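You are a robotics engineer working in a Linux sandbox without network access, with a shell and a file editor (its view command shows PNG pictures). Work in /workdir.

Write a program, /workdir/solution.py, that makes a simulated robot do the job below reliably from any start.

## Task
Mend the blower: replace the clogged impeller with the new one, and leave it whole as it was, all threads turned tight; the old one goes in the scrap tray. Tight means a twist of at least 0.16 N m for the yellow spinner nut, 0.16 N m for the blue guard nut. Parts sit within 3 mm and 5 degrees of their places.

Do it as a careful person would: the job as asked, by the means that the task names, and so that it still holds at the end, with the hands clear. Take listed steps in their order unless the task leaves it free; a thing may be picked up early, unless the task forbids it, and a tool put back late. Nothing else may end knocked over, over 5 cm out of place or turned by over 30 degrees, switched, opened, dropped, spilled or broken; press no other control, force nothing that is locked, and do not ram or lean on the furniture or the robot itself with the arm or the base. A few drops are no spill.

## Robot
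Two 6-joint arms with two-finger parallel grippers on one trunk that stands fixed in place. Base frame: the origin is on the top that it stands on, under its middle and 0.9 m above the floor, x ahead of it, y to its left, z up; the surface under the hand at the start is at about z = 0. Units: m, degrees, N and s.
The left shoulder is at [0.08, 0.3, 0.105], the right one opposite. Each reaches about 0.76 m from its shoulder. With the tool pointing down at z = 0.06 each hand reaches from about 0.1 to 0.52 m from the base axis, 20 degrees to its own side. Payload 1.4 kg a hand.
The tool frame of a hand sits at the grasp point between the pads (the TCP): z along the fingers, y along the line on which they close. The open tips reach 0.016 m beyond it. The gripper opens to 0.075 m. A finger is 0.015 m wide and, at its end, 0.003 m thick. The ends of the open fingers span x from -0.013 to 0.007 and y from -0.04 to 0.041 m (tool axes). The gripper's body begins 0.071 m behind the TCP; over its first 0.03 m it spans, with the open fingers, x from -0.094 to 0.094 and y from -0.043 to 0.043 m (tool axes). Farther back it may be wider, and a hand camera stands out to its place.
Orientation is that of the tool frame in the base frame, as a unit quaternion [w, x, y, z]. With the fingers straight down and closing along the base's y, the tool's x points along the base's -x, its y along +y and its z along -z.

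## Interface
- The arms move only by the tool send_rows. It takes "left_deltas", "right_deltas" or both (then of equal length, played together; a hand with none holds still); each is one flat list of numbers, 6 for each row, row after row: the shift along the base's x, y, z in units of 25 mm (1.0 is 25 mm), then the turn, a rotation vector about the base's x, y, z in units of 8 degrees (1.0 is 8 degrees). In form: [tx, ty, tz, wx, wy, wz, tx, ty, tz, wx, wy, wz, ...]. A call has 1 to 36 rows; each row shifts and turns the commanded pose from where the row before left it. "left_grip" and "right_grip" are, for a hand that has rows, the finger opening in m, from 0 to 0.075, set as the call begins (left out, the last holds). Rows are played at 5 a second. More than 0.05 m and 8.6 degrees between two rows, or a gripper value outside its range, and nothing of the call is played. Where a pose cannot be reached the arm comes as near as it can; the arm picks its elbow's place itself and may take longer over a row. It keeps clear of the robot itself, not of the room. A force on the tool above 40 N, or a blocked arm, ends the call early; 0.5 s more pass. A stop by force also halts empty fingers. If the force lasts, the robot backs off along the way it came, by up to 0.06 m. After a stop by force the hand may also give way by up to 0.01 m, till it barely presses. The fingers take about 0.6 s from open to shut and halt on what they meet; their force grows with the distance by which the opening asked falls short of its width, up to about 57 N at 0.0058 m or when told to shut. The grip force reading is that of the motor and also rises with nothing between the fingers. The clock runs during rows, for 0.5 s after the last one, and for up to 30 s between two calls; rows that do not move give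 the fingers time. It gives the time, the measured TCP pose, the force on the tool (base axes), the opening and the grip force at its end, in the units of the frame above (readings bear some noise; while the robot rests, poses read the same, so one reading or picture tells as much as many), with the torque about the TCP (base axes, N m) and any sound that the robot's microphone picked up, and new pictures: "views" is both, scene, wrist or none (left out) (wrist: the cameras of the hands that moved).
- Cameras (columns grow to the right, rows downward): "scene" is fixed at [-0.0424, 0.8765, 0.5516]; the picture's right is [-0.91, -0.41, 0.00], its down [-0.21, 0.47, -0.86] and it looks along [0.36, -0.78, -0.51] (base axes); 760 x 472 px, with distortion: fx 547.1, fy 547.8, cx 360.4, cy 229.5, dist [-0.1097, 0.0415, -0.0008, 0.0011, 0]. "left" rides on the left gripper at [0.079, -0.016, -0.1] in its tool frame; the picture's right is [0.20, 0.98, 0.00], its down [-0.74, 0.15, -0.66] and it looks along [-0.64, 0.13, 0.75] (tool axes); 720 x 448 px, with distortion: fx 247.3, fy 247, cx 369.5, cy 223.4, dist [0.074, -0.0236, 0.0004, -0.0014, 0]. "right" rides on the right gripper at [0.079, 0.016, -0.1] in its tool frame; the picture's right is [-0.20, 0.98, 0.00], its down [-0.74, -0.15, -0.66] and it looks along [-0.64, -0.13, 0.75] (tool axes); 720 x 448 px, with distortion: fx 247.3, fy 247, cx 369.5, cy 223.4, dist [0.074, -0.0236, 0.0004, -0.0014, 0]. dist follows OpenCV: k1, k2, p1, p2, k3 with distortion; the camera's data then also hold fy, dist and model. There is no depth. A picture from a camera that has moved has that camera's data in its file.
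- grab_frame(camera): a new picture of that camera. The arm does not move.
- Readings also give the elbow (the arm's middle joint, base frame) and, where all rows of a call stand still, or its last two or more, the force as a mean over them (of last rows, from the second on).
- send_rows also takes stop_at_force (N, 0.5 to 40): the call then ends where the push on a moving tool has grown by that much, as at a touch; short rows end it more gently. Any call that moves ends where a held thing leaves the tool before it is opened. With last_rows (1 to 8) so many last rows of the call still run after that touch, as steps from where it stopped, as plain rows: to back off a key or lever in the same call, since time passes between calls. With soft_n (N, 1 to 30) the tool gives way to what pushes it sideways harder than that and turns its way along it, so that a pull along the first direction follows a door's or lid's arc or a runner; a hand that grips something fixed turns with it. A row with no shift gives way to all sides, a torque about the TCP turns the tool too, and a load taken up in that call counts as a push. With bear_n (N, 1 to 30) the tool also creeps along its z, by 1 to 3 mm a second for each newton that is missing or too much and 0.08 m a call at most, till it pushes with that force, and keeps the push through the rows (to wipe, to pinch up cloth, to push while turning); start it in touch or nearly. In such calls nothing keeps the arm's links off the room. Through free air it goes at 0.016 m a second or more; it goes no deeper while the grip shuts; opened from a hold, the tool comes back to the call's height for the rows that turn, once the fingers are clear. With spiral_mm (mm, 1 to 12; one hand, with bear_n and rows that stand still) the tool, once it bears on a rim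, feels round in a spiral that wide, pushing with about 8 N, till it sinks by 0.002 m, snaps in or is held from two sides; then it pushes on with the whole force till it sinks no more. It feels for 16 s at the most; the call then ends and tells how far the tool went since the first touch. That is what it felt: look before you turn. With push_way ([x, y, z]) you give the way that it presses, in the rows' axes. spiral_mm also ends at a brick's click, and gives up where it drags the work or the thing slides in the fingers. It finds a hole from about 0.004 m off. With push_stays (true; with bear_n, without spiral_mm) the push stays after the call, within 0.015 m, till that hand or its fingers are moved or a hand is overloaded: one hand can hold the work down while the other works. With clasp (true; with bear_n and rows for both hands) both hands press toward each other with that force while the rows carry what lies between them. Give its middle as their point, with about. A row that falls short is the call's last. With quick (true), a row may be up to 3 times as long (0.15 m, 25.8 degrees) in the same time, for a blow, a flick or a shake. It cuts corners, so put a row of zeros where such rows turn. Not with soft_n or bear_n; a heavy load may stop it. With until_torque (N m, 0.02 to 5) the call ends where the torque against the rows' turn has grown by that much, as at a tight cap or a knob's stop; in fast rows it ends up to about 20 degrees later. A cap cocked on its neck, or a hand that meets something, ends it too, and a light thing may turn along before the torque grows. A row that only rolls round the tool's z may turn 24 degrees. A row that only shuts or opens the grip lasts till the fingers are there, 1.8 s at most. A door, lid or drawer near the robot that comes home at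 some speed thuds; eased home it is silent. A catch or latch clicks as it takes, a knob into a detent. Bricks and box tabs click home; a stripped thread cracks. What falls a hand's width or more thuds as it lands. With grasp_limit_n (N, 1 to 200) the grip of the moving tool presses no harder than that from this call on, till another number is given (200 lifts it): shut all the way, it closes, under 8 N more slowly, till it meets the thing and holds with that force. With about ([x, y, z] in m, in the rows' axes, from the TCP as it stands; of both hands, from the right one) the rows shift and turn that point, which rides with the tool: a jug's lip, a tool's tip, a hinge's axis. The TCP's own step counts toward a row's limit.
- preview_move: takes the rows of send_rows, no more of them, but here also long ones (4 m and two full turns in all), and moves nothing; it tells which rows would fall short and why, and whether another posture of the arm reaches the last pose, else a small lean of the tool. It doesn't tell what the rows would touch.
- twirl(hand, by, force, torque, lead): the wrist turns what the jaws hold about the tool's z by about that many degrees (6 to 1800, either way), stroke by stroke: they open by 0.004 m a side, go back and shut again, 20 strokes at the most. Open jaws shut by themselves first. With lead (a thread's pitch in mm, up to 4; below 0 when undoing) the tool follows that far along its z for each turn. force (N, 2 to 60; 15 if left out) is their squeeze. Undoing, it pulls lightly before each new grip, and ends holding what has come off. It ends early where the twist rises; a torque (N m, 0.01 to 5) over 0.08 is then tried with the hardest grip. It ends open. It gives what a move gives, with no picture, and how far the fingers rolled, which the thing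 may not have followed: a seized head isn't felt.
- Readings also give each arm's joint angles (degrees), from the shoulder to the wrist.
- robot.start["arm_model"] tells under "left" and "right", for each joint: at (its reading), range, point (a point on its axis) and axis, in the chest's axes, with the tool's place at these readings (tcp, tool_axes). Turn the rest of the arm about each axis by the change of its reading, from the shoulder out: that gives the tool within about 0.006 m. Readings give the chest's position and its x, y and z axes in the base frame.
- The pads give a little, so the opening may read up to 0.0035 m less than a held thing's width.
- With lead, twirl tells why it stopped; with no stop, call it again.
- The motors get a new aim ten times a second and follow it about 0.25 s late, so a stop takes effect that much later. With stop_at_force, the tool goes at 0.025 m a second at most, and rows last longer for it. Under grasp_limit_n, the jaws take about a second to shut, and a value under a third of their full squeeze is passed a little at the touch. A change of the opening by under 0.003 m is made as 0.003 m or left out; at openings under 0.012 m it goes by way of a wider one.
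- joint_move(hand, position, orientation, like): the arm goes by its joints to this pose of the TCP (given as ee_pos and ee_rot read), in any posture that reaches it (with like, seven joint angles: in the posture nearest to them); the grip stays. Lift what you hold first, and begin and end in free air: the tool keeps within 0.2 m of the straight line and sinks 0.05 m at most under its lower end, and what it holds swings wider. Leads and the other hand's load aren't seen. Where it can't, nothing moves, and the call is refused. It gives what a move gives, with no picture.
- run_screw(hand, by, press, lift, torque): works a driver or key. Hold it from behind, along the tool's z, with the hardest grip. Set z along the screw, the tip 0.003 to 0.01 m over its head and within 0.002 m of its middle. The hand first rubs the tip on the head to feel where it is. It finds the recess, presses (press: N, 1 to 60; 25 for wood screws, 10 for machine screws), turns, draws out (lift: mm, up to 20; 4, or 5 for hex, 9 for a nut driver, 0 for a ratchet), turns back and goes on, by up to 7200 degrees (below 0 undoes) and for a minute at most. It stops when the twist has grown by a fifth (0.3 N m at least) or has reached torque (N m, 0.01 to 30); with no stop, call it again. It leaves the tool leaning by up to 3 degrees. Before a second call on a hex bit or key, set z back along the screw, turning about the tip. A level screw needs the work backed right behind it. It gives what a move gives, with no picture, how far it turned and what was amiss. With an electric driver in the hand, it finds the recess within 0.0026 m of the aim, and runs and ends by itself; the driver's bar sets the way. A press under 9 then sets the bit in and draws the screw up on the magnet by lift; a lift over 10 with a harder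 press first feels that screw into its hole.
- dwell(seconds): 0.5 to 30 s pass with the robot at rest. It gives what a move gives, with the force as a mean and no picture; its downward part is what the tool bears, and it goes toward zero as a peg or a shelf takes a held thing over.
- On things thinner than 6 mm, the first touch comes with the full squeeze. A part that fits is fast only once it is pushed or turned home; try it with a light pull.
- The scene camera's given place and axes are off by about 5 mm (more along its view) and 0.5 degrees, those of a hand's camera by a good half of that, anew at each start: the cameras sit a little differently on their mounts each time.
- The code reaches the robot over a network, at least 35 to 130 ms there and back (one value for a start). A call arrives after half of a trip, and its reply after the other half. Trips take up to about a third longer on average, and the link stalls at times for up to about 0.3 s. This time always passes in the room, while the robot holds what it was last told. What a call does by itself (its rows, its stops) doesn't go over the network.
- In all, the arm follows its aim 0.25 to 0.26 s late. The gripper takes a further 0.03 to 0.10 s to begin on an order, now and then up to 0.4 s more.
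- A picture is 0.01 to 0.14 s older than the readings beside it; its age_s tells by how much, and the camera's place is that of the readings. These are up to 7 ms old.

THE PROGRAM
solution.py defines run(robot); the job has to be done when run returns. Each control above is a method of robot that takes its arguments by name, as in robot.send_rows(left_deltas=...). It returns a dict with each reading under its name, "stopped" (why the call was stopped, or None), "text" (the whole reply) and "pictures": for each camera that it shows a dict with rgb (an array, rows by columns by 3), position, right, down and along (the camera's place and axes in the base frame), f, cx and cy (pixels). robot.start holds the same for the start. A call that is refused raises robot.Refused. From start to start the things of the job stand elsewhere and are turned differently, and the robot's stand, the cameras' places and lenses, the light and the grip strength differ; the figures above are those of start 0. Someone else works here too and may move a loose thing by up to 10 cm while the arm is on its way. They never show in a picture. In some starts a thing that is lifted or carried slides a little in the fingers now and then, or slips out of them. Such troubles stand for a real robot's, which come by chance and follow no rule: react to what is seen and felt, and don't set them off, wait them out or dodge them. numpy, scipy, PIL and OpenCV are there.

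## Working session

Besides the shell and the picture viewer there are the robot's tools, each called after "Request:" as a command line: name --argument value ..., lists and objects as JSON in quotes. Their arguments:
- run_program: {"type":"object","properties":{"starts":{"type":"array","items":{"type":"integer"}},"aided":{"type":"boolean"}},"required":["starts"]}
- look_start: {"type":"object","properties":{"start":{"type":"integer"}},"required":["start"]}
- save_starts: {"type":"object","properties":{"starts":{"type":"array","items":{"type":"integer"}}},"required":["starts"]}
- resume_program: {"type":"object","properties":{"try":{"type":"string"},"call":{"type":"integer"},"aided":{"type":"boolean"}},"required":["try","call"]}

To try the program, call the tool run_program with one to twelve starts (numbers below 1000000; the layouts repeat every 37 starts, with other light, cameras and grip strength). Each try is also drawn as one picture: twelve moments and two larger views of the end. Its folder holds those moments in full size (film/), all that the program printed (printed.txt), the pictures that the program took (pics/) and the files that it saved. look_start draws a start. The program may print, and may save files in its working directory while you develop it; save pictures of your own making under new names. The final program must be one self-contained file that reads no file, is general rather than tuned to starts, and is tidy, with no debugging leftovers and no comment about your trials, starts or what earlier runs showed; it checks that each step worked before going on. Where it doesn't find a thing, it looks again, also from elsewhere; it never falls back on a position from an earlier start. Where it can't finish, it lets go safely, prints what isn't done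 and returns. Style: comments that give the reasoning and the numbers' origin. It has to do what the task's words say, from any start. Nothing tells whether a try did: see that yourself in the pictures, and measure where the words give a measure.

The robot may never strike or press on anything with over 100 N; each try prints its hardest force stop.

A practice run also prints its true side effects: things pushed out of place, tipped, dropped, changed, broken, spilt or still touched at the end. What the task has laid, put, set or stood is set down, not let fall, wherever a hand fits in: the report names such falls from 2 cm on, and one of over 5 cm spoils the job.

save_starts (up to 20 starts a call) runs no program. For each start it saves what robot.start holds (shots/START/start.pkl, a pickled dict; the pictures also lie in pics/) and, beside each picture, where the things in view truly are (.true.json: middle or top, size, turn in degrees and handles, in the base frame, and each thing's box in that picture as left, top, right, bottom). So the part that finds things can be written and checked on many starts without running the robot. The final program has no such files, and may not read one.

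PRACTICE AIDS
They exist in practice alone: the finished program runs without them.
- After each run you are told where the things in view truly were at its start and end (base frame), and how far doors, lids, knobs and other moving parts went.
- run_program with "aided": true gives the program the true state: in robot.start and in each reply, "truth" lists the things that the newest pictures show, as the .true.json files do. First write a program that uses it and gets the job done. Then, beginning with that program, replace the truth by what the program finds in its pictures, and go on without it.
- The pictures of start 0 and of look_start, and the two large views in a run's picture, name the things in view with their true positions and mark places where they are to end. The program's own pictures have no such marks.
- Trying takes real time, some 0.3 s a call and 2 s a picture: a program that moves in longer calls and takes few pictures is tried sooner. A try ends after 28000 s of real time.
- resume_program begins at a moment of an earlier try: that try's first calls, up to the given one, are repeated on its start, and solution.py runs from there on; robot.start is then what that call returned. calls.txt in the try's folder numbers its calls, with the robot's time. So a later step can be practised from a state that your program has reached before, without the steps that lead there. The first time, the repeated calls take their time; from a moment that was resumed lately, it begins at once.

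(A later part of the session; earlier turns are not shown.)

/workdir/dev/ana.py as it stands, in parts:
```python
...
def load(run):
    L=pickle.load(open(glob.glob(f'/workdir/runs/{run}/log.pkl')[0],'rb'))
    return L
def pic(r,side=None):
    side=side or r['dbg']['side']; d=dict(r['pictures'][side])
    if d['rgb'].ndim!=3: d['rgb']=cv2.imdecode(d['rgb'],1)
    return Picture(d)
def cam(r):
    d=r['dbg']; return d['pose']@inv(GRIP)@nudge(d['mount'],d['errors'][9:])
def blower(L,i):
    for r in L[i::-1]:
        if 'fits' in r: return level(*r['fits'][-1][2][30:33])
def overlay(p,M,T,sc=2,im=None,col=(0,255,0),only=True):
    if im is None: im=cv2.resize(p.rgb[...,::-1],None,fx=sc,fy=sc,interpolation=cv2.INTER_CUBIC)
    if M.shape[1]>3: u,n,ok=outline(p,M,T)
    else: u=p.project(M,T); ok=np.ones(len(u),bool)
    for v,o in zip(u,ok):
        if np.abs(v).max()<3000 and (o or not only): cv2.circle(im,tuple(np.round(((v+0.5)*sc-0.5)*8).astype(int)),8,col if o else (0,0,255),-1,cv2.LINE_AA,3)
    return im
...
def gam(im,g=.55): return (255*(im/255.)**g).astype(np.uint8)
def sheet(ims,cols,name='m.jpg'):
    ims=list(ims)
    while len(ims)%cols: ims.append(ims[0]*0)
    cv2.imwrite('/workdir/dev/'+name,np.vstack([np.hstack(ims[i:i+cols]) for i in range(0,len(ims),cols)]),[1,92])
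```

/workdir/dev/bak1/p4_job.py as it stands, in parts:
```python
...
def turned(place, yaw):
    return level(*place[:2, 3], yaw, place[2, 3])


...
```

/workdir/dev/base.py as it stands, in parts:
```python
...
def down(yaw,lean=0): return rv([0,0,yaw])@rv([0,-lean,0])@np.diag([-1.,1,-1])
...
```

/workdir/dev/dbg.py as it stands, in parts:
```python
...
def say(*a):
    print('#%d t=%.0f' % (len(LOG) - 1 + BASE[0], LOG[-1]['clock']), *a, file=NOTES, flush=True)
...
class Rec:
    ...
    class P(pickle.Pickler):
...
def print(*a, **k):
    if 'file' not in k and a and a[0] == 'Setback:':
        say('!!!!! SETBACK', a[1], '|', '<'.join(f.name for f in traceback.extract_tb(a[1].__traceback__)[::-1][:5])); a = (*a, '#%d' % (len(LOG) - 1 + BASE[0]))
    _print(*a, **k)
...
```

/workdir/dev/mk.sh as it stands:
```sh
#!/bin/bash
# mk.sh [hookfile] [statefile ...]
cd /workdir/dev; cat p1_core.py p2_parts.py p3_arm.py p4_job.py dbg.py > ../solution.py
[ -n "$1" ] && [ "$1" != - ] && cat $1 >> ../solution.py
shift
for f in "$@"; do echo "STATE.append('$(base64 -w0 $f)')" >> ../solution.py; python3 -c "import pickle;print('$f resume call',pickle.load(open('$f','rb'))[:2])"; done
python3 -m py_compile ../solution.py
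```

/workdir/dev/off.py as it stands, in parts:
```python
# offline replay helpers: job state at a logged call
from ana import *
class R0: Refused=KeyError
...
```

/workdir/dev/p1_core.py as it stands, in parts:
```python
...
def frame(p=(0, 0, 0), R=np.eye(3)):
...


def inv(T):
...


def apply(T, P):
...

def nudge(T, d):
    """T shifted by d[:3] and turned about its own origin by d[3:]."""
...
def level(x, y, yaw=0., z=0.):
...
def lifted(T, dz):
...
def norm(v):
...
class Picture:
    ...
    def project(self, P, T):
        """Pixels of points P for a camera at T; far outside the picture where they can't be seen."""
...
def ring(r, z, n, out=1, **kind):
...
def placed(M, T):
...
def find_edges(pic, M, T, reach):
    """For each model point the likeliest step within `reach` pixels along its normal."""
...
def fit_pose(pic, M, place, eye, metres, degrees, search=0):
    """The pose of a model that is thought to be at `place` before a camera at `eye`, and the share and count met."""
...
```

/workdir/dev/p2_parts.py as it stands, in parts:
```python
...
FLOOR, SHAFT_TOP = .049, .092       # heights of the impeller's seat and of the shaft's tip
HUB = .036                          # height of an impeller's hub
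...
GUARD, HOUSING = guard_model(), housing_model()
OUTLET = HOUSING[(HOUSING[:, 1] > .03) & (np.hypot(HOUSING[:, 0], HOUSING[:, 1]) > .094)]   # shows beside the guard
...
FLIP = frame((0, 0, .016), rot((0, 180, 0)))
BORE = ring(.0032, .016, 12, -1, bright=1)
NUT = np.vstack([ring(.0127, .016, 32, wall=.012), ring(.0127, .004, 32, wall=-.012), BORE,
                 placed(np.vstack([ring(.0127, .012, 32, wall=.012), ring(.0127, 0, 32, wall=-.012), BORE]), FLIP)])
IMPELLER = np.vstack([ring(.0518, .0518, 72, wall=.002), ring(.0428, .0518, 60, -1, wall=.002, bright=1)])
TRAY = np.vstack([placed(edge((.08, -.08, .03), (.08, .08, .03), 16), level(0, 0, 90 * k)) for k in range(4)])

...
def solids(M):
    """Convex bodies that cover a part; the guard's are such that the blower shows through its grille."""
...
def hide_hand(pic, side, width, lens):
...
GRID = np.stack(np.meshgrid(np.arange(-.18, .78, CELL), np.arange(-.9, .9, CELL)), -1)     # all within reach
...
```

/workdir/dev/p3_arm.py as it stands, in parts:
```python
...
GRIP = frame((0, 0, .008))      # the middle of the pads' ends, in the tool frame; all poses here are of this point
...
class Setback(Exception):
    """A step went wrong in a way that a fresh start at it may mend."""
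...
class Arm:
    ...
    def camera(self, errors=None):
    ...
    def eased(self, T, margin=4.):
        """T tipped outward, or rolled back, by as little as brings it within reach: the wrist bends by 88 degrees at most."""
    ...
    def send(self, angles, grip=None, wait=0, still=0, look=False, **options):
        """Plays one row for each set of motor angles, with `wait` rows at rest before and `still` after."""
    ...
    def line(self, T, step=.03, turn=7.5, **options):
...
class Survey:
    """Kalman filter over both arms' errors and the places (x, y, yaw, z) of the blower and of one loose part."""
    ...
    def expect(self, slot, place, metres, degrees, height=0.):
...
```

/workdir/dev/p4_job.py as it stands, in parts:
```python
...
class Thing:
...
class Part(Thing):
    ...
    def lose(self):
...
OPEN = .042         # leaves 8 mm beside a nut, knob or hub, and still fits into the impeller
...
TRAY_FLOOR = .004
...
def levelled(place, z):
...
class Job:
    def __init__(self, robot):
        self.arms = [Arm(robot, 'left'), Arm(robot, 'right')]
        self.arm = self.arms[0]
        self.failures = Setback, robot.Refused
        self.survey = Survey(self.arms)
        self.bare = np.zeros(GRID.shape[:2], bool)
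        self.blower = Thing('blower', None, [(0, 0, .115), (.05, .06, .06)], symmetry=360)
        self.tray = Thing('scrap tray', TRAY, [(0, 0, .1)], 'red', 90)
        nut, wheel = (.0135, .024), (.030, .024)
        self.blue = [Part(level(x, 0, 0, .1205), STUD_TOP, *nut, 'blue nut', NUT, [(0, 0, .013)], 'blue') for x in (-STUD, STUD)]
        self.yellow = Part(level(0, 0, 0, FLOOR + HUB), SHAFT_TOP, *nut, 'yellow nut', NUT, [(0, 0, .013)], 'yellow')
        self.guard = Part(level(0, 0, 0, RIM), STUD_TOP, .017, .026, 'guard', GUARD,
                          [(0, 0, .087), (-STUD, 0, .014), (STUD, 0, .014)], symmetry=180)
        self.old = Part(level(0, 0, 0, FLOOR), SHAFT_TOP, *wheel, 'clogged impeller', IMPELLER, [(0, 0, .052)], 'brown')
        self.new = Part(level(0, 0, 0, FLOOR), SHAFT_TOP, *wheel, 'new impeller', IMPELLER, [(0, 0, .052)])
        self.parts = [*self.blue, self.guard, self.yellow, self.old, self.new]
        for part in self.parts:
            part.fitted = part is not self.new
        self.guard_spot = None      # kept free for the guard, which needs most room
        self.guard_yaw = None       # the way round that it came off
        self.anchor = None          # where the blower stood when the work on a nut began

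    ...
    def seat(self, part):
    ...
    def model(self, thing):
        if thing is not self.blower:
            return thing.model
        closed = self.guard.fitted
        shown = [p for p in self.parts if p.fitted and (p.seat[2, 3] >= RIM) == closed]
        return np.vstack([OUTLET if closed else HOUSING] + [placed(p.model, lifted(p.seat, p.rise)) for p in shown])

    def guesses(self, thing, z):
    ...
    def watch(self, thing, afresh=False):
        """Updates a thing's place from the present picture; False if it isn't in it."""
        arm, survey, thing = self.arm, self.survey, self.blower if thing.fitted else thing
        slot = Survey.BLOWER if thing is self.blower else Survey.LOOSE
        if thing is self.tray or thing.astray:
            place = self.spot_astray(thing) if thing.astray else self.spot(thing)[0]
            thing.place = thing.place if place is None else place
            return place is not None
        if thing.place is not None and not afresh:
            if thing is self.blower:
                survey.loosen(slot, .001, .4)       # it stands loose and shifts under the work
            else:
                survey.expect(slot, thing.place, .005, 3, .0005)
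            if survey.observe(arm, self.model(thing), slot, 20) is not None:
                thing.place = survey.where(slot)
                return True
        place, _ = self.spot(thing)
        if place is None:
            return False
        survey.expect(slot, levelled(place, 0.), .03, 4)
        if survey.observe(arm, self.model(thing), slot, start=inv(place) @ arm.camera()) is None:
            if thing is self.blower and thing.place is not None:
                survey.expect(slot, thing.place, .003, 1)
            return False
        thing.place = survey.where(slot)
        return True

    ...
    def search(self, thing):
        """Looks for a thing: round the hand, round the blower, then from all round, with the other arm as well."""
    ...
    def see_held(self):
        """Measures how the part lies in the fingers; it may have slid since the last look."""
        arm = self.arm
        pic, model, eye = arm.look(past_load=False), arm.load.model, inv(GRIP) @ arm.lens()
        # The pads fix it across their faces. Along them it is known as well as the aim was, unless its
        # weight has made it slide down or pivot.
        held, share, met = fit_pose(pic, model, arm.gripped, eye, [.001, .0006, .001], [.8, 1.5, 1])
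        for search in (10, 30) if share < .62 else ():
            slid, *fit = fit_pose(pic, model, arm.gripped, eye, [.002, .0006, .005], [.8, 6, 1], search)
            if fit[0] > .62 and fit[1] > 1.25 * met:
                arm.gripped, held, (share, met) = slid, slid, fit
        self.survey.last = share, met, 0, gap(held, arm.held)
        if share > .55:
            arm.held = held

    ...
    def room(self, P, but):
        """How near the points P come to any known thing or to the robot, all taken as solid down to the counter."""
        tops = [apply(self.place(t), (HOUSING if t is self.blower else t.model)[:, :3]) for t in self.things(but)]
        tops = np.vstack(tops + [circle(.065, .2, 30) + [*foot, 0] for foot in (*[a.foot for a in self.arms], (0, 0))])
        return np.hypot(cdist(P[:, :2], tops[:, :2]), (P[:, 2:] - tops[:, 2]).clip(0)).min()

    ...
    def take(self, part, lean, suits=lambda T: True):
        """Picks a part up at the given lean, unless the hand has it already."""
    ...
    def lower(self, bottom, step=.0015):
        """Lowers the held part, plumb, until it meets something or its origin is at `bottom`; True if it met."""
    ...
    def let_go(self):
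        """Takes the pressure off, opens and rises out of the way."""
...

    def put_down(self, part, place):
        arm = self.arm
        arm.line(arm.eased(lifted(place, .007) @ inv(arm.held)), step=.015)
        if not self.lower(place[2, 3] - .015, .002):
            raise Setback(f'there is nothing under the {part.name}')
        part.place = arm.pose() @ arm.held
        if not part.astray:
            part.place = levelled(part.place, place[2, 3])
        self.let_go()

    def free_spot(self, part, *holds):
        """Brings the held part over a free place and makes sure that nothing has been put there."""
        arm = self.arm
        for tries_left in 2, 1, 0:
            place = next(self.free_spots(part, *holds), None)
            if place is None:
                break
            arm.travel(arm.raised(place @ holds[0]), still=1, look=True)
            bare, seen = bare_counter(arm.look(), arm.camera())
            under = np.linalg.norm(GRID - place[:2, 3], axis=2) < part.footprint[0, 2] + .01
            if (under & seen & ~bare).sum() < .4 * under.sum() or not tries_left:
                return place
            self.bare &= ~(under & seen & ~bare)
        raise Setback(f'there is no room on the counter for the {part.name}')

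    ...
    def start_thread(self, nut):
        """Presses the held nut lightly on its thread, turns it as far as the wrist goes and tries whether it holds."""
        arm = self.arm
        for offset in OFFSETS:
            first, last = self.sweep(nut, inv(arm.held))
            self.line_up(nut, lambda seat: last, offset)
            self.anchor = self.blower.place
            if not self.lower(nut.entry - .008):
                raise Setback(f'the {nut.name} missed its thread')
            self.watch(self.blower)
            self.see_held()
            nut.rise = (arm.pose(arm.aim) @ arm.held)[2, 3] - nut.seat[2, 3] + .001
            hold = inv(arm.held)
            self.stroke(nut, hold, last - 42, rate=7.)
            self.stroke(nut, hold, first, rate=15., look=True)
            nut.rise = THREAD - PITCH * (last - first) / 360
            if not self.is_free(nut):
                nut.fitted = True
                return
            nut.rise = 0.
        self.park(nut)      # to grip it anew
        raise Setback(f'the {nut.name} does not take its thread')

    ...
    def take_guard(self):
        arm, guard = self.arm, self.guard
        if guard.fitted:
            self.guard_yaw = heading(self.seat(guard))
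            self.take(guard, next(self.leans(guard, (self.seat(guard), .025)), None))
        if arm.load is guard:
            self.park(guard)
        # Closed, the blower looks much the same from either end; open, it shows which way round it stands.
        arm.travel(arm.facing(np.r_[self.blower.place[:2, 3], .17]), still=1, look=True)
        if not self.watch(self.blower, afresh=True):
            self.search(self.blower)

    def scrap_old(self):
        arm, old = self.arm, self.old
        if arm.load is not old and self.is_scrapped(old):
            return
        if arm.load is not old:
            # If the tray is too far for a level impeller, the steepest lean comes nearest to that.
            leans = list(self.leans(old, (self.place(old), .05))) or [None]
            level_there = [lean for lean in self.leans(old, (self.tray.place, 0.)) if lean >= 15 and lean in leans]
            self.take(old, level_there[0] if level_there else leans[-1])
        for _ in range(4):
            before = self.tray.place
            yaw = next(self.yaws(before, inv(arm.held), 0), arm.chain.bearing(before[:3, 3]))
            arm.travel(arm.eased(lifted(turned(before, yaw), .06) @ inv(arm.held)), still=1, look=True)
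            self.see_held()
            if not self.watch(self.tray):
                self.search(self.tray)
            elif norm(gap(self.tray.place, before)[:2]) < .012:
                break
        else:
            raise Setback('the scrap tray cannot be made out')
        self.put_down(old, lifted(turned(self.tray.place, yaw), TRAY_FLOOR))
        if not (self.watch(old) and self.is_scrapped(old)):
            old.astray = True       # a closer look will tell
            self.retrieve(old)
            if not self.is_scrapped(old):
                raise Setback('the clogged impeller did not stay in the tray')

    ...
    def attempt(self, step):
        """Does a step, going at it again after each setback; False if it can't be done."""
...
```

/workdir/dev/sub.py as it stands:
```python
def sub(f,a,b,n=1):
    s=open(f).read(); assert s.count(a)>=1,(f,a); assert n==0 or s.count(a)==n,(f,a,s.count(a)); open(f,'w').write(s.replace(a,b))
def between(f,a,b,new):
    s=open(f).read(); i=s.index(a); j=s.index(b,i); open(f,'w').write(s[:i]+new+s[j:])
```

View /workdir/dev/m.jpg

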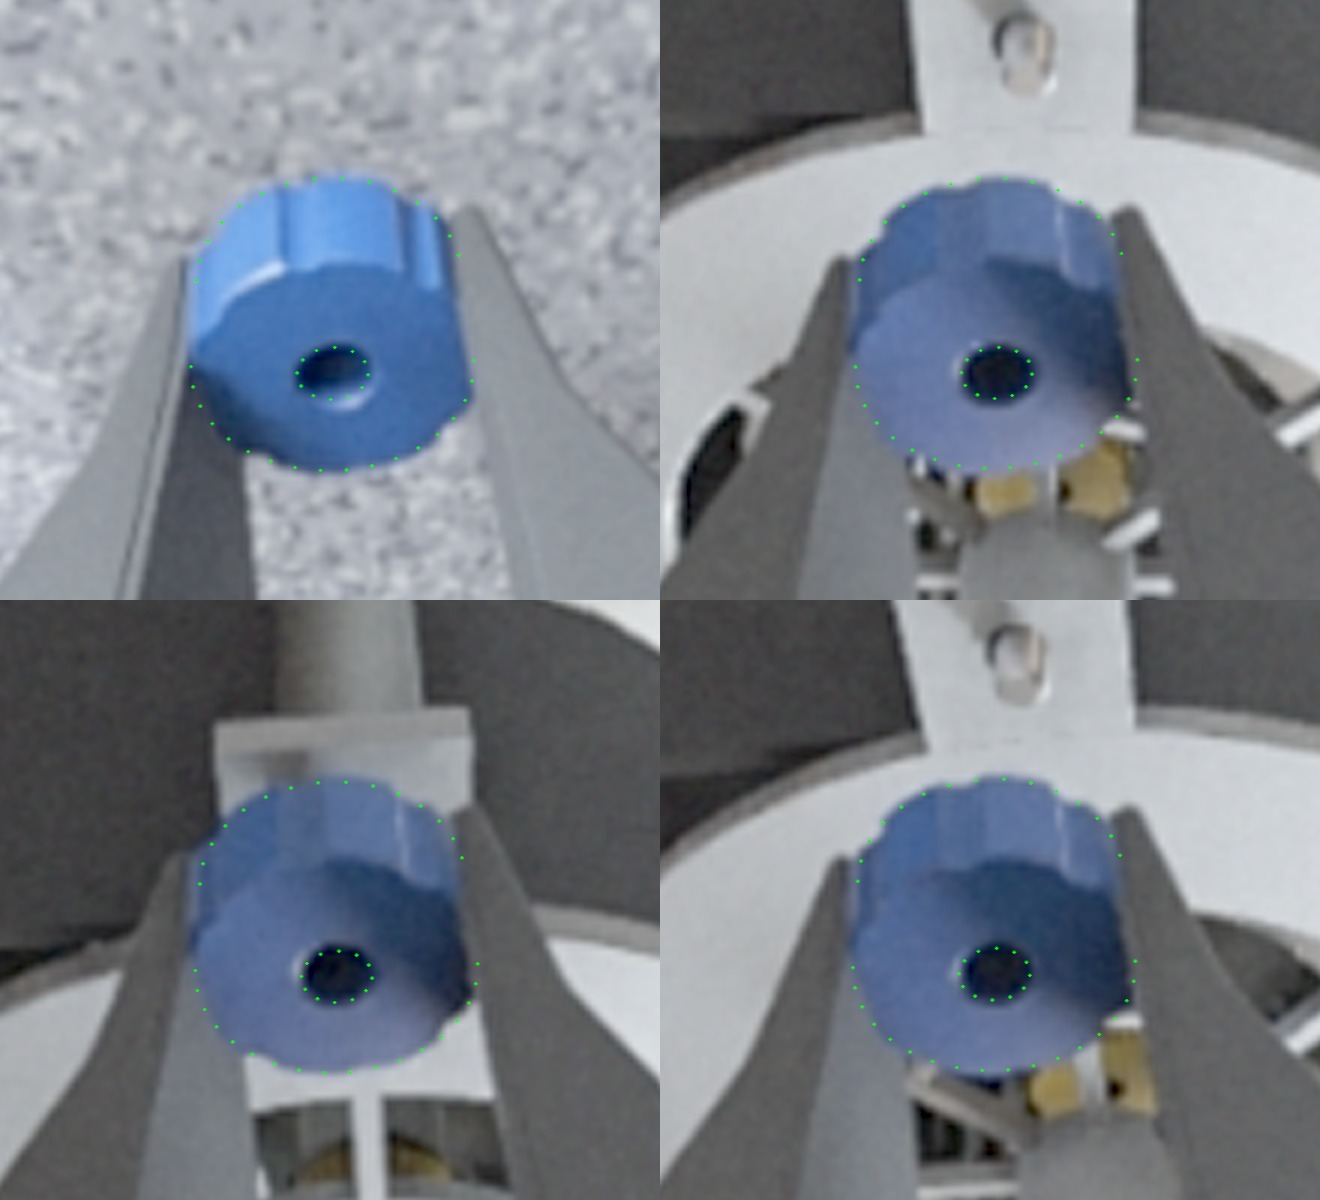

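```bash
cd /workdir/dev; cat > v9.py <<'E'
from off import *
import re
for run in ('014_start10','014_start7','014_start8','014_start12','012_start4','012_start23','012_start34','012_start0'):
    L=load(run); N=open(f'/workdir/runs/{run}/notes.txt').read().split('\n'); out=[]
    for k,l in enumerate(N):
        if 'let_go<put_down' in l and 'let_go<put_down' not in N[k-1]:
            i=int(l.split()[0][1:])-1; d=L[i]['dbg']; P=d['pose']@d['held']
            out.append('%s(%.0f,%.0f)z%.1f'%(d['load'][:2],*(P[:2,3]*1000),P[2,3]*1000))
    print(run,' '.join(out)); 
    print('    ',' '.join('%s'%m[1].split()[2] for l in N for m in [re.search(r' held .*est-truth \[([^\]]+)\]',l)] if m)[:200])
    print('    ',L[120]['dbg']['errors']*([1]*6+[1000]*6+[1]*3)); print('    ',L[-5]['dbg']['errors']*([1]*6+[1000]*6+[1]*3))
E
python3 v9.py
```

```text
014_start10 bl(243,18)z1.4 bl(81,-594)z4.0 gu(125,-72)z3.0 ye(17,-559)z4.9 cl(361,129)z4.6
     -0.1 1.9 -2.1 4.1 0.3 4.3 -1.4 5.6 0.5 1.3 1.9 3.5 0.3 -0.3 -0.4 2.1 -2.3 -1.7 -1.6 -1.4 -2.1 3.7 -0.5 -0.5 -0.8 0.9 -1.3 -2.5 -2.6 -2.3 -2.3 1.5 -4.1 -4.5 -4.0 -4.3 -4.7 -3.1 -4.0 -3.9 -3.9 -4.6 -3.4
     [ 0.73  1.44 -2.79  1.61  1.41  3.29  0.09 -2.21 -1.2   1.36 -0.84  0.72 -0.14 -0.04  0.04]
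     [ 0.67  1.6  -2.23  0.86  1.5   3.55  0.34 -1.82 -1.19  1.44 -0.53  0.6  -0.09 -0.04  0.08]
014_start7 bl(360,261)z-1.8 bl(305,306)z-3.0 gu(241,532)z2.3 ye(108,594)z1.4 cl(435,394)z2.4
     -1.0 -1.5 -0.3 -2.2 -0.7 1.8 0.0 1.3 -0.3 -1.3 0.5 -0.6 -0.1 -0.4 0.7 -5.3 -4.8 -4.8 2.3 0.1 0.3 -0.0 0.0 0.3 -2.7 -2.2 -2.0 -2.0 -2.6 -2.2 -1.2 -1.8 -1.6
     [ 0.07  0.02  0.66  2.91 -0.27  2.06  0.24 -0.17  0.46  1.11 -2.04 -1.3   0.07  0.02  0.14]
     [-0.08  0.2   0.26  3.05 -0.7   2.03  0.24  0.16  0.51  1.54 -1.27 -1.46  0.27 -0.03  0.41]
014_start8 bl(351,-216)z-2.0 bl(402,-170)z12.5 gu(80,-594)z0.5 ye(72,109)z-0.6 cl(396,169)z3.9
     -0.4 -0.9 0.2 -1.3 0.7 0.9 -0.9 0.7 0.8 0.8 3.1 1.4 0.6 0.2 -0.1 0.6 -0.6 -0.9 -1.8 1.5 -0.5 0.0 -0.2 -0.1 0.1 -0.0 1.0 -0.2 -0.3 -0.2 -0.5 0.0 -0.4 -0.9 0.1 0.8 0.9 -0.0
     [ 0.27  0.   -0.37 -0.29  1.64  2.09 -0.42 -0.51  0.17 -3.6   0.8   2.97 -0.14  0.    0.24]
     [ 0.17  0.02 -0.62 -0.21  1.83  2.33 -0.52  0.05 -0.1  -3.43  0.54  2.86 -0.18  0.    0.18]
014_start12 bl(270,297)z-3.8 bl(315,504)z-2.0 gu(178,575)z0.0 ye(296,441)z-2.4 cl(417,355)z1.1
     -1.7 -3.6 -0.4 -2.3 -0.2 0.6 0.1 -1.5 -0.9 -2.3 -0.1 -0.4 -0.4 -0.6 -0.6 -0.7 -1.6 -0.5 0.1 -0.5 1.9 -0.0 0.9 0.1 -3.2 -1.9 -3.1 -2.9 -0.7 0.7 0.0 0.1 0.3 -0.3
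     [ 0.02  0.04  0.2  -2.59  0.94 -0.34  0.4  -0.01 -1.18 -1.84  2.69  1.86 -0.06 -0.    0.28]
     [-0.31  0.37  0.14 -2.58  0.35 -0.56  0.72  0.82 -1.46 -1.79  3.47  1.77  0.13  0.01  0.53]
012_start4 bl(127,-10)z-0.5 bl(441,-198)z-3.8 gu(35,-603)z1.7 ye(116,54)z-0.7 cl(402,193)z4.4 gu(31,-601)z1.1
     -0.1 0.5 -3.0 -3.3 0.3 2.8 -0.9 0.1 0.2 1.9 2.4 2.2 1.0 0.9 -0.3 -0.5 -0.1 -0.4 -0.7 -0.6 -0.7 -1.7 2.6 0.1 -0.3 0.2 -0.5 0.3 -0.4 2.3
     [ 0.21  0.04 -1.2   0.75  1.5   1.89  0.96 -0.38  0.58 -0.45  0.59  0.6   0.11 -0.01 -0.17]
     [ 0.17  0.25 -1.15  0.79  1.25  1.93  0.99 -0.03  0.3  -0.41  0.5   0.5   0.09  0.04 -0.2 ]
012_start23 bl(135,-584)z-2.3 bl(89,98)z0.5 gu(188,-9)z-0.2 ye(62,-593)z-1.7 cl(405,127)z3.9 ne(126,-495)z0.6 gu(190,-8)z0.3
     -0.9 -1.0 -2.3 1.3 -0.2 0.6 -0.6 -0.5 0.4 2.3 3.4 0.9 1.3 0.6 0.9 0.3 -0.3 -1.5 -0.8 -0.6 -0.5 -0.9 1.8 0.0 0.4 -0.8 -0.2 -0.0 -0.1 1.3
     [-0.12  0.49 -0.56  6.16  1.85 -1.73  0.08  0.4   0.73  5.39  1.34  0.4  -0.03  0.05 -0.04]
     [-0.29  0.62 -0.58  6.29  1.42 -1.55 -0.03  0.27  0.7   5.41  1.18  0.34 -0.06  0.07 -0.06]
012_start34 bl(369,-234)z-4.0 bl(414,-180)z-3.0 gu(35,-531)z1.5 ye(369,-54)z-4.1 cl(397,199)z5.9 ye(369,-53)z-4.1
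     -1.9 -2.9 -1.3 -2.7 -0.2 3.2 -1.2 -3.2 0.6 1.9 2.5 3.1 0.6 -0.2 0.1 -2.4 -2.8
     [ 0.1   0.15 -1.18 -2.04  0.8   0.39 -0.22  0.85 -0.41  3.77  1.6  -2.88 -0.22  0.1   0.27]
     [-0.03  0.38 -1.26 -1.87  0.87  0.03  0.48  1.26 -0.81  3.87  1.48 -3.01 -0.23  0.15  0.24]
012_start0 bl(351,279)z-3.5 bl(296,332)z-1.8 gu(178,576)z0.3 ye(423,224)z-2.1 cl(435,417)z3.2 gu(198,567)z0.2
     -1.2 -3.1 -0.3 -1.2 0.4 1.1 -0.3 -1.1 -0.5 0.7 -0.2 -0.3 0.0 0.2 -0.2 -0.4 0.1 -1.2 -2.0 1.0 0.3 0.5 0.3 1.0 0.7 0.8 0.9
     [ 0.07 -0.27 -0.95  0.93  1.11  0.56  0.75  0.04  1.85  0.89 -2.03 -0.58  0.05  0.01 -0.1 ]
     [-0.05 -0.09 -1.06  0.9   0.51  0.47  1.08  0.52  1.85  0.87 -1.88 -0.61  0.09  0.03 -0.05]
```

```bash
cd /workdir/dev; cat > hn.py <<'E'
# collect held-nut pictures near the blower with the true height of the nut
from off import *
import re
D=[]
for run in ('014_start10','014_start7','014_start8','014_start12','012_start4','012_start23','012_start34','012_start0','013_start0'):
    L=load(run); base=323 if run.startswith('013') else 0
    for i,r in enumerate(L):
        if 'held' in r and r['dbg']['load'] and 'nut' in r['dbg']['load'] and r.get('pictures'):
            d=r['dbg']; P=d['pose']@r['held']; c=apply(P,(0,0,.008))
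            t=[t for t in r.get('truth',[]) if d['load'].split()[0] in t['name'] and 'centre' in t]
            if not t or not .09<c[2]<.18: continue
            t=min(t,key=lambda t:norm(np.array(t['centre'])-c))
            D.append(dict(run=run,i=i+base,r={k:r[k] for k in('pictures','dbg','held')},w=r[d['side']+'_gripper_width'],tz=t['centre'][2],yaw=t['yaw']))
pickle.dump(D,open('hn.pkl','wb')); print(len(D))
E
python3 hn.py; cat > hn2.py <<'E'
from off import *
D=pickle.load(open('hn.pkl','rb'))
def prep(e):
    r=e['r']; d=r['dbg']; p=pic(r); lens=nudge(d['mount'],d['errors'][9:]); hide_hand(p,d['side'],e['w'],lens); return p,inv(GRIP)@lens,d['pose'],r['held']
if __name__=='__main__':
  last=None
  for e in D:
    p,eye,pose,held=prep(e); z=lambda h:(apply(pose@h,(0,0,.008))[2]-e['tz'])*1000
    h,share,met=fit_pose(p,NUT,held,eye,[.006,.002,.006],[.8,1.5,1]); h,share,met=fit_pose(p,NUT,h,eye,[.006,.002,.006],[.8,1.5,1])
    key=e['run'],e['r']['dbg']['load']
    if key!=last: print('\n',*key,end=': '); last=key
    print('%.1f>%.1f'%(z(held),z(h)),end=' ')
E
python3 hn2.py
```

```text
99

 014_start10 blue nut: -0.1>-1.0 -2.1>-3.3 
 014_start10 yellow nut: -1.4>-2.3 -2.4>-0.7 -1.8>0.4 -1.7>0.1 -1.4>1.2 -2.2>-0.6 
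 014_start10 blue nut: -1.2>-1.0 -2.5>-2.6 -2.6>-2.8 -2.3>-2.3 -2.3>-2.6 -4.2>-1.1 -4.6>-1.8 -4.0>-1.4 -4.4>-1.6 -4.8>-2.8 -3.1>-0.5 -4.0>-1.7 -3.9>-0.8 -3.9>-0.8 -4.7>-2.6 -3.4>-1.0 -3.4>-1.3 -2.3>-1.5 -2.6>-1.4 -2.8>-2.9 
 014_start7 blue nut: -1.0>-2.9 -0.3>-3.0 
 014_start7 yellow nut: 0.0>-0.5 -5.5>-2.8 -4.9>-3.7 -4.9>-3.1 
 014_start7 blue nut: -1.9>-4.3 -2.0>-3.8 -1.9>-3.8 -2.6>-3.5 -1.1>-1.4 -1.7>-2.2 -1.6>-2.0 
 014_start8 blue nut: -0.4>-2.4 0.2>-0.4 
 014_start8 yellow nut: -0.9>-0.6 -0.5>1.3 -0.8>-0.9 -1.8>-2.2 
 014_start8 blue nut: -0.1>-1.1 -0.5>-1.4 0.0>-1.1 -0.3>-1.5 -0.9>-2.2 0.8>-0.7 1.0>-0.1 -0.0>-2.1 
 014_start12 blue nut: -1.7>-4.1 -0.4>-1.2 
 014_start12 yellow nut: 0.1>-0.2 -0.7>-2.0 0.1>-2.1 -0.5>-1.6 
 014_start12 blue nut: -1.8>-2.4 -3.0>-4.2 -2.9>-3.6 0.8>0.1 0.1>-0.8 0.1>-0.8 0.3>-0.7 -0.3>-1.1 
 012_start4 blue nut: -0.1>-0.8 -3.0>-3.4 
 012_start4 yellow nut: -0.9>-1.7 -0.4>0.2 -0.7>-0.4 -0.6>-0.4 -0.7>-0.6 -1.8>-1.7 
 012_start23 blue nut: -0.9>-1.1 -2.3>-3.9 
 012_start23 yellow nut: -0.6>-1.3 -0.7>-0.8 -0.6>-0.9 -1.0>-2.2 
 012_start34 blue nut: -1.9>-2.8 -1.3>-1.5 
 012_start34 yellow nut: -1.2>-2.1 
 012_start0 blue nut: -1.2>-1.6 -0.3>-1.6 
 012_start0 yellow nut: -0.3>-0.1 0.1>0.9 -1.2>-2.9 -2.1>-3.3 
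 013_start0 blue nut: -2.4>-3.4 -3.0>-3.6 -2.9>-3.8 0.0>-0.5 -0.9>-1.5 -1.3>-2.1 -1.7>-1.8 
```

```bash
cd /workdir/dev; cat > im.py <<'E'
from off import *
D=[]
for run in ('014_start10','014_start7','014_start8','014_start12','012_start4','012_start23','012_start34','012_start0'):
    L=load(run)
    for i,r in enumerate(L):
        for f in r.get('fits',[])[-1:]:
            if f[3][0]==34 and len(f[0])==132:
                D.append((run,i,{k:r[k] for k in('pictures','dbg')},r[r['dbg']['side']+'_gripper_width'],level(*f[2][34:38]),f[1] is not None))
pickle.dump(D,open('im.pkl','wb'))
E
python3 im.py; cat > im2.py <<'E'
from off import *
D=pickle.load(open('im.pkl','rb'))
TOP=np.vstack([ring(.0518, .0518, 72, wall=.002), ring(.0428, .0518, 60, -1, wall=.002, bright=1)])
HUBM=np.vstack([ring(.012,HUB,24,wall=.03,bright=1),ring(.0036,HUB,12,-1,bright=1)])
BOT=ring(.0518,0,48,wall=-.05)
ims=[]
for run,i,r,w,place,ok in D:
    d=r['dbg']; p=pic(r); lens=nudge(d['mount'],d['errors'][9:]); hide_hand(p,d['side'],w,lens); eye=cam(r); out=[]
    for M in (TOP,np.vstack([TOP,HUBM]),np.vstack([TOP,HUBM,BOT])):
        P,share,met=fit_pose(p,M,place,eye,[.005,.005,.003],[.5,.5,1],20); out.append('%.2f/%d z%.1f'%(share,met,P[2,3]*1000))
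    for M in HUBM[:24],HUBM[24:],BOT:
        e,n,vis,found,wt=find_edges(p,M,inv(P)@eye,3); res=((e-p.project(M[:,:3],inv(P)@eye))*n).sum(1)[found]; out.append('[%d/%d %.1f]'%(found.sum(),vis.sum(),np.median(res) if len(res) else 9))
    print(run[4:],i,'ok' if ok else 'FAIL','h%.0f'%(d['pose'][2,3]*1000),*out)
    if not ok and len(ims)<4 and i not in(249,254,259): ims.append(gam(overlay(p,placed(np.vstack([TOP,HUBM,BOT]),P),eye,2)[:600,400:1100],.7))
sheet(ims,2)
E
python3 im2.py
```

```text
start10 206 ok h95 0.96/71 z5.2 0.93/92 z5.2 0.88/99 z5.2 [13/13 -0.1] [12/12 -0.5] [11/13 -0.3]
start10 209 FAIL h90 0.96/72 z4.7 0.92/92 z4.6 0.85/99 z4.5 [13/13 -0.2] [12/12 -0.7] [16/16 -0.9]
start10 210 ok h201 0.92/60 z3.4 0.92/83 z3.4 0.92/83 z3.4 [13/13 -0.2] [12/12 -0.6] [0/0 9.0]
start10 211 ok h91 0.97/72 z4.5 0.98/97 z4.4 0.86/101 z4.4 [13/13 -0.3] [12/12 -0.6] [16/17 -1.2]
start10 212 ok h54 0.90/57 z4.0 0.84/74 z4.0 0.73/77 z3.9 [13/13 -0.2] [10/12 -0.8] [14/17 -0.9]
start7 210 ok h90 0.87/66 z3.4 0.89/90 z3.3 0.86/102 z3.2 [13/13 -0.2] [12/12 -0.4] [13/17 -0.3]
start7 213 ok h89 0.94/72 z-0.0 0.89/91 z-0.0 0.90/107 z-0.1 [13/13 -0.4] [12/12 -0.7] [17/17 -0.0]
start7 214 ok h52 0.97/60 z-0.1 0.87/76 z-0.1 0.88/92 z-0.2 [13/13 -0.4] [10/12 -1.0] [17/17 -0.1]
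start8 214 FAIL h91 0.42/31 z1.1 0.88/84 z6.3 0.82/84 z6.3 [13/13 -0.3] [12/12 -0.8] [3/6 -0.3]
start8 218 ok h91 0.96/72 z2.0 0.85/85 z2.0 0.84/91 z1.9 [13/13 -0.3] [12/12 -1.1] [8/8 -0.4]
start8 219 ok h53 0.84/51 z2.5 0.77/66 z2.4 0.73/75 z2.4 [13/13 -0.4] [12/12 -1.0] [17/17 -0.9]
start12 240 ok h89 0.92/69 z2.0 0.91/91 z2.0 0.89/100 z2.0 [13/13 -0.2] [12/12 -0.7] [9/11 -0.3]
start12 243 ok h89 1.00/75 z-1.1 0.92/92 z-1.2 0.88/99 z-1.2 [13/13 -0.5] [12/12 -0.9] [12/13 -0.7]
start12 244 FAIL h50 0.65/40 z-0.4 0.64/56 z-0.5 0.62/64 z-0.7 [13/13 -0.3] [12/12 -0.8] [16/16 -0.8]
start12 246 ok h199 0.90/66 z-0.7 0.92/91 z-0.7 0.92/91 z-0.7 [14/14 -0.4] [12/12 -0.3] [0/0 9.0]
start12 248 ok h88 0.97/73 z-1.1 0.90/90 z-1.2 0.88/98 z-1.3 [13/13 -0.4] [12/12 -0.7] [12/12 -0.2]
start12 249 FAIL h51 0.68/42 z-0.7 0.67/58 z-0.7 0.66/68 z-1.0 [13/13 -0.4] [12/12 -0.9] [16/16 -0.6]
start12 251 ok h199 0.92/67 z-0.5 0.93/92 z-0.4 0.93/92 z-0.4 [14/14 -0.3] [12/12 -0.5] [0/0 9.0]
start12 253 ok h90 0.99/74 z-0.6 0.95/95 z-0.7 0.88/99 z-0.8 [13/13 -0.5] [12/12 -0.7] [12/13 -0.5]
start12 254 FAIL h53 0.61/39 z-0.7 0.58/52 z-0.8 0.61/65 z-0.9 [13/13 -0.3] [12/12 -0.9] [17/17 -0.4]
start12 256 ok h199 0.90/66 z-0.7 0.88/87 z-0.5 0.88/87 z-0.5 [14/14 -0.4] [12/12 -0.4] [0/0 9.0]
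start12 258 ok h90 1.00/78 z-1.1 0.94/98 z-1.1 0.90/104 z-1.2 [14/14 -0.4] [12/12 -0.8] [10/11 -0.6]
start12 259 FAIL h53 0.65/41 z-0.5 0.66/58 z-0.7 0.68/71 z-0.9 [13/13 -0.3] [12/12 -1.0] [16/16 -0.5]
start12 261 ok h199 0.92/69 z-0.3 0.94/95 z-0.3 0.94/95 z-0.3 [14/14 -0.4] [12/12 -0.4] [0/0 9.0]
start12 263 ok h88 1.00/75 z-0.9 0.96/96 z-0.9 0.91/102 z-0.9 [13/13 -0.4] [12/12 -0.7] [11/12 -0.5]
start12 264 ok h50 0.61/38 z-0.3 0.62/54 z-0.3 0.60/62 z-0.6 [13/13 -0.4] [12/12 -0.9] [16/17 -0.9]
start4 214 FAIL h93 0.53/39 z3.1 0.41/41 z3.3 0.42/44 z3.3 [9/13 2.0] [7/12 1.4] [5/5 0.1]
start4 221 ok h92 0.98/43 z0.7 0.86/56 z0.8 0.86/56 z0.8 [11/11 -0.3] [9/9 -1.9] [0/0 9.0]
start4 224 ok h90 0.96/73 z1.1 0.90/91 z1.1 0.89/99 z1.1 [13/13 -0.3] [12/12 -0.8] [10/10 -0.6]
start4 225 ok h52 0.92/57 z1.0 0.79/69 z0.9 0.71/74 z0.8 [11/13 -0.3] [11/12 -0.9] [16/17 -1.2]
start23 220 ok h93 0.89/65 z6.4 0.89/87 z6.3 0.86/100 z6.2 [13/13 -0.2] [12/12 -0.7] [17/18 -0.4]
start23 223 ok h89 0.84/63 z1.8 0.83/83 z1.7 0.80/94 z1.6 [13/13 -0.3] [12/12 -0.6] [17/17 -1.0]
start23 224 ok h53 0.70/45 z1.0 0.78/69 z1.4 0.65/69 z1.2 [13/13 -0.2] [12/12 -0.8] [15/17 -0.9]
start23 254 ok h88 0.86/63 z1.2 0.87/85 z1.2 0.86/100 z1.1 [13/13 -0.3] [12/12 -0.8] [18/18 -0.1]
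start23 255 ok h90 0.84/62 z1.2 0.83/82 z1.2 0.84/98 z1.1 [13/13 -0.3] [12/12 -0.8] [18/18 0.0]
start23 256 ok h53 0.89/56 z0.5 0.80/70 z0.5 0.82/85 z0.4 [11/12 -0.4] [12/12 -0.9] [17/17 -0.0]
start34 242 FAIL h93 0.24/18 z1.3 0.36/36 z1.5 0.35/38 z1.8 [8/13 1.2] [8/12 0.3] [4/8 1.4]
start34 249 ok h92 0.93/70 z3.1 0.94/94 z3.1 0.86/102 z3.0 [13/13 -0.2] [12/12 -0.5] [17/18 -0.9]
start34 250 ok h55 0.52/32 z1.1 0.83/72 z2.4 0.81/85 z2.3 [13/13 -0.1] [11/12 -0.6] [18/18 -0.5]
start0 216 ok h92 0.93/70 z4.5 0.92/92 z4.5 0.86/101 z4.4 [13/13 -0.1] [12/12 -0.6] [13/17 -0.6]
start0 219 ok h90 0.89/68 z-0.9 0.86/87 z-0.9 0.81/96 z-1.0 [13/13 -0.6] [12/12 -0.4] [16/17 -0.6]
start0 220 ok h53 0.83/52 z-0.5 0.84/74 z-0.5 0.76/80 z-0.6 [12/13 -0.4] [12/12 -0.6] [17/17 -0.7]
```

```bash
cd /workdir/dev; cat > hn3.py <<'E'
from hn2 import *
def nut(R,b):
    BORE = ring(b, .016, 12, -1, bright=1)
    return np.vstack([ring(R, .016, 32, wall=.012), ring(R, .004, 32, wall=-.012), BORE])
E_=[(prep(e),e) for e in D]
for R,b,s in ((.0127,.0032,.001),(.0127,.0032,.002),(.0125,.0032,.002),(.0125,.0034,.002),(.0124,.0034,.002),(.0125,.0034,.003),(.0125,.0036,.002)):
    M=nut(R,b); Z=[];S=[]
    for (p,eye,pose,held),e in E_:
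        h,share,met=fit_pose(p,M,held,eye,[s,.0006,s],[.8,1.5,1]); Z.append((apply(pose@h,(0,0,.008))[2]-e['tz'])*1000); S.append(share)
    print(R,b,s,'mean %.2f sd %.2f min %.1f max %.1f share %.2f low %d'%(np.mean(Z),np.std(Z),min(Z),max(Z),np.mean(S),sum(np.array(S)<.6)))
E
python3 hn3.py; for r in 014_start7 014_start8 014_start10 014_start12 013_start0 012_start4 012_start23; do grep -B3 'stroke<start_thread' ../runs/$r/notes.txt | grep ' held ' | sed -E 's/.*to seat \[(\S+) (\S+) (\S+) .*est-truth \[(\S+) (\S+) (\S+)\].*/\3 \6/' | awk '{printf "%s(true %.1f) ", $1, $1-$2}'; echo; done
```

```text
0.0127 0.0032 0.001 mean -1.65 sd 1.37 min -5.3 max 0.8 share 0.81 low 7
0.0127 0.0032 0.002 mean -1.69 sd 1.23 min -4.6 max 0.5 share 0.83 low 5
0.0125 0.0032 0.002 mean -1.35 sd 1.34 min -5.2 max 0.8 share 0.82 low 8
0.0125 0.0034 0.002 mean -1.31 sd 1.23 min -4.5 max 0.9 share 0.80 low 7
0.0124 0.0034 0.002 mean -1.16 sd 1.30 min -4.7 max 1.1 share 0.79 low 14
0.0125 0.0034 0.003 mean -1.10 sd 1.10 min -3.6 max 1.6 share 0.81 low 7
0.0125 0.0036 0.002 mean -1.27 sd 1.23 min -4.4 max 1.1 share 0.75 low 16
1.2(true 6.0) 3.9(true 6.5) 4.9(true 6.5) 
4.2(true 6.0) 5.6(true 6.5) 6.5(true 6.5) 
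4.9(true 7.0) 4.2(true 6.5) 2.8(true 7.5) 2.9(true 7.5) 3.7(true 6.5) 
5.5(true 6.0) 4.6(true 7.5) 6.2(true 6.5) 
3.6(true 6.5) 5.8(true 7.5) 
4.3(true 6.0) 
5.1(true 6.0) 
```

```bash
cd /workdir/dev; cat > e.py <<'E'
from sub import *
f='p2_parts.py'
sub(f,'''BORE = ring(.0032, .016, 12, -1, bright=1)
NUT = np.vstack([ring(.0127, .016, 32, wall=.012), ring(.0127, .004, 32, wall=-.012), BORE,
                 placed(np.vstack([ring(.0127, .012, 32, wall=.012), ring(.0127, 0, 32, wall=-.012), BORE]), FLIP)])
IMPELLER = np.vstack([ring(.0518, .0518, 72, wall=.002), ring(.0428, .0518, 60, -1, wall=.002, bright=1)])
''','''BORE = ring(.0033, .016, 12, -1, bright=1)
NUT = np.vstack([ring(.0126, .016, 32, wall=.012), ring(.0126, .004, 32, wall=-.012), BORE,
                 placed(np.vstack([ring(.0126, .012, 32, wall=.012), ring(.0126, 0, 32, wall=-.012), BORE]), FLIP)])
IMPELLER = np.vstack([ring(.0518, .0518, 72, wall=.002), ring(.0428, .0518, 60, -1, wall=.002, bright=1),
                      ring(.0118, HUB, 24, wall=HUB, bright=1), ring(.004, HUB, 12, -1, bright=1)])
''')
f='p4_job.py'
sub(f,'''        self.blower = Thing('blower', None, [(0, 0, .115), (.05, .06, .06)], symmetry=360)
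''','''        # Closed, the blower looks much the same from either end, so at first both ends are taken to have the outlet.
        self.blower = Thing('blower', np.vstack([HOUSING, placed(HOUSING, level(0, 0, 180))]),
                            [(0, 0, .115), (.05, .06, .06), (-.05, -.06, .06)], symmetry=360)
''')
sub(f,'''        return np.vstack([OUTLET if closed else HOUSING] + [placed(p.model, lifted(p.seat, p.rise)) for p in shown])
''','''        model = np.vstack([OUTLET if closed else HOUSING] + [placed(p.model, lifted(p.seat, p.rise)) for p in shown])
        return model[model[:, 2] > FLOOR + HUB + .001]      # a nut hides the hub
''')
sub(f,"apply(self.place(t), (HOUSING if t is self.blower else t.model)[:, :3])","apply(self.place(t), t.model[:, :3])")
sub(f,'''        # Closed, the blower looks much the same from either end; open, it shows which way round it stands.
''','''        # Open, the blower shows which way round it stands.
''')
sub(f,'''        if not self.watch(self.blower, afresh=True):
            self.search(self.blower)
''','''        if not self.watch(self.blower, afresh=True):
            self.search(self.blower)
        self.blower.model, self.blower.footprint = HOUSING, self.blower.footprint[:2]
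''')
between(f,"        slot = Survey.BLOWER if thing is self.blower else Survey.LOOSE\n","        if thing is self.tray or thing.astray:",'''        slot = Survey.BLOWER if thing is self.blower else Survey.LOOSE
        # Away from the blower the arm's sag falsifies heights by some millimetres. A large part shows by how
        # much; a nut is too small for that and keeps the height that was felt when it was set down.
        height = 0. if thing is self.blower else .0005 if thing.model is NUT else .003
''')
sub(f,"survey.expect(slot, thing.place, .005, 3, .0005)","survey.expect(slot, thing.place, .005, 3, height)")
sub(f,"        survey.expect(slot, levelled(place, 0.), .03, 4)\n","        survey.expect(slot, levelled(place, 0. if thing.place is None else thing.place[2, 3]), .03, 4, height)\n")
sub(f,"eye, [.001, .0006, .001], [.8, 1.5, 1])","eye, [.002, .0006, .002], [.8, 1.5, 1])")
between(f,"    def put_down(self, part, place):","    def free_spot(",'''    def put_down(self, part, place, floor=0.):
        """Sets the held part down at `place`, on a surface at the height `floor`."""
        arm = self.arm
        arm.line(arm.eased(lifted(place, .01) @ inv(arm.held)), step=.015)
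        met = self.lower(place[2, 3] - .015, .002)
        reached = arm.pose() @ arm.held
        if not met or apply(reached, np.vstack(solids(part.model)))[:, 2].min() > floor + .009:
            self.bare[np.linalg.norm(GRID - place[:2, 3], axis=2) < .02] = False
            raise Setback(f'the {part.name} did not come to rest where it should')
        part.place = reached if part.astray else levelled(reached, reached[2, 3] + .0005)      # the joints give a little
        self.let_go()

''')
sub(f,"self.put_down(old, lifted(turned(self.tray.place, yaw), TRAY_FLOOR))","self.put_down(old, lifted(turned(self.tray.place, yaw), TRAY_FLOOR), TRAY_FLOOR)")
sub(f,'''            nut.rise = (arm.pose(arm.aim) @ arm.held)[2, 3] - nut.seat[2, 3] + .001
''','''            # Pictures place the nut poorly along the line of sight. The height at which it touched, which
            # should be 2 mm below the tip, tells where on that line it is.
            place = arm.pose() @ arm.held
            sight = place[:3, 3] - arm.camera()[:3, 3]
            shift = sight / sight[2] * np.clip(nut.entry - .002 - place[2, 3], -.004, .004)
            arm.held = arm.gripped = inv(arm.pose()) @ frame(shift) @ place
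            nut.rise = (arm.pose(arm.aim) @ arm.held)[2, 3] - nut.seat[2, 3] + .001
''')
E
python3 e.py; ./mk.sh -; python3 fake.py 0 8 2>&1 | cut -c1-150; cat v7.py
```

```text
0 ended at step 12 837.7999999999985
   cpu 9 sim 838 calls 441 pics 161 spots []
8 ended at step 12 859.3999999999992
   cpu 10 sim 859 calls 452 pics 167 spots []
exec(open('v6.py').read().split('for run in')[0])
run=sys.argv[1]; L=load(run); job=jobat(L,1)
txt=open(f'/workdir/runs/{run}/notes.txt').read().split('\n')
for l in txt:
    if ' watch ' in l and ('nut' in l or 'imp' in l or 'guard' in l):
        i=int(l.split()[0][1:]); name=l.split('watch ')[1].split(' True')[0].split(' False')[0]
        setcall(job,L,i); job.arm.load=None; job.blower.place=blower(L,i); job.survey.expect(Survey.BLOWER,job.blower.place,0,0)
        part=[p for p in job.parts if p.name==name][0]
        for p in job.blue: p.fitted=False
        t=time.time(); P=job.spot_astray(part)
        print(i,name,None if P is None else ((P[:3,3]*1000).round(0),round(tilt(P))),tru(L[i],name,P),'%.1fs'%(time.time()-t))
```

```bash
cd /workdir/dev; cat > h_drop.py <<'E'

# practice hook: lets parts fall so as to exercise the recovery
RNG = np.random.default_rng()
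DROPPED = set()
def drop(job, part, z):
    arm = job.arm; T = arm.pose(); arm.line(arm.eased(lifted(T, max(0., z - T[2, 3]))))
    arm.load = None; arm.send([], grip=OPEN, still=8, look=True); part.lose()
    say('DROP', part.name, 'from %.0f' % (z * 1000), [(t['centre'], t['tilt']) for t in arm.reply.get('truth', []) if part.name.split()[0] in t['name'] and 'centre' in t])
_park = Job.park
def park(job, part):
    if part.model is NUT and id(part) not in DROPPED:
        DROPPED.add(id(part)); drop(job, part, RNG.uniform(.16, .2)); raise Setback('practice drop')
    _park(job, part)
Job.park = park
def hook(job, i):
    if i in (3, 4):
        nut = job.blue[i - 3]
        for _ in range(2):
            if not job.attempt(lambda: job.take(nut, 10)): return True
            drop(job, nut, RNG.uniform(.08, .2))
            if not job.attempt(lambda: None): print('no recovery'); return True
    return i == 6
E
./mk.sh h_drop.py
```

```text
(no output)
```

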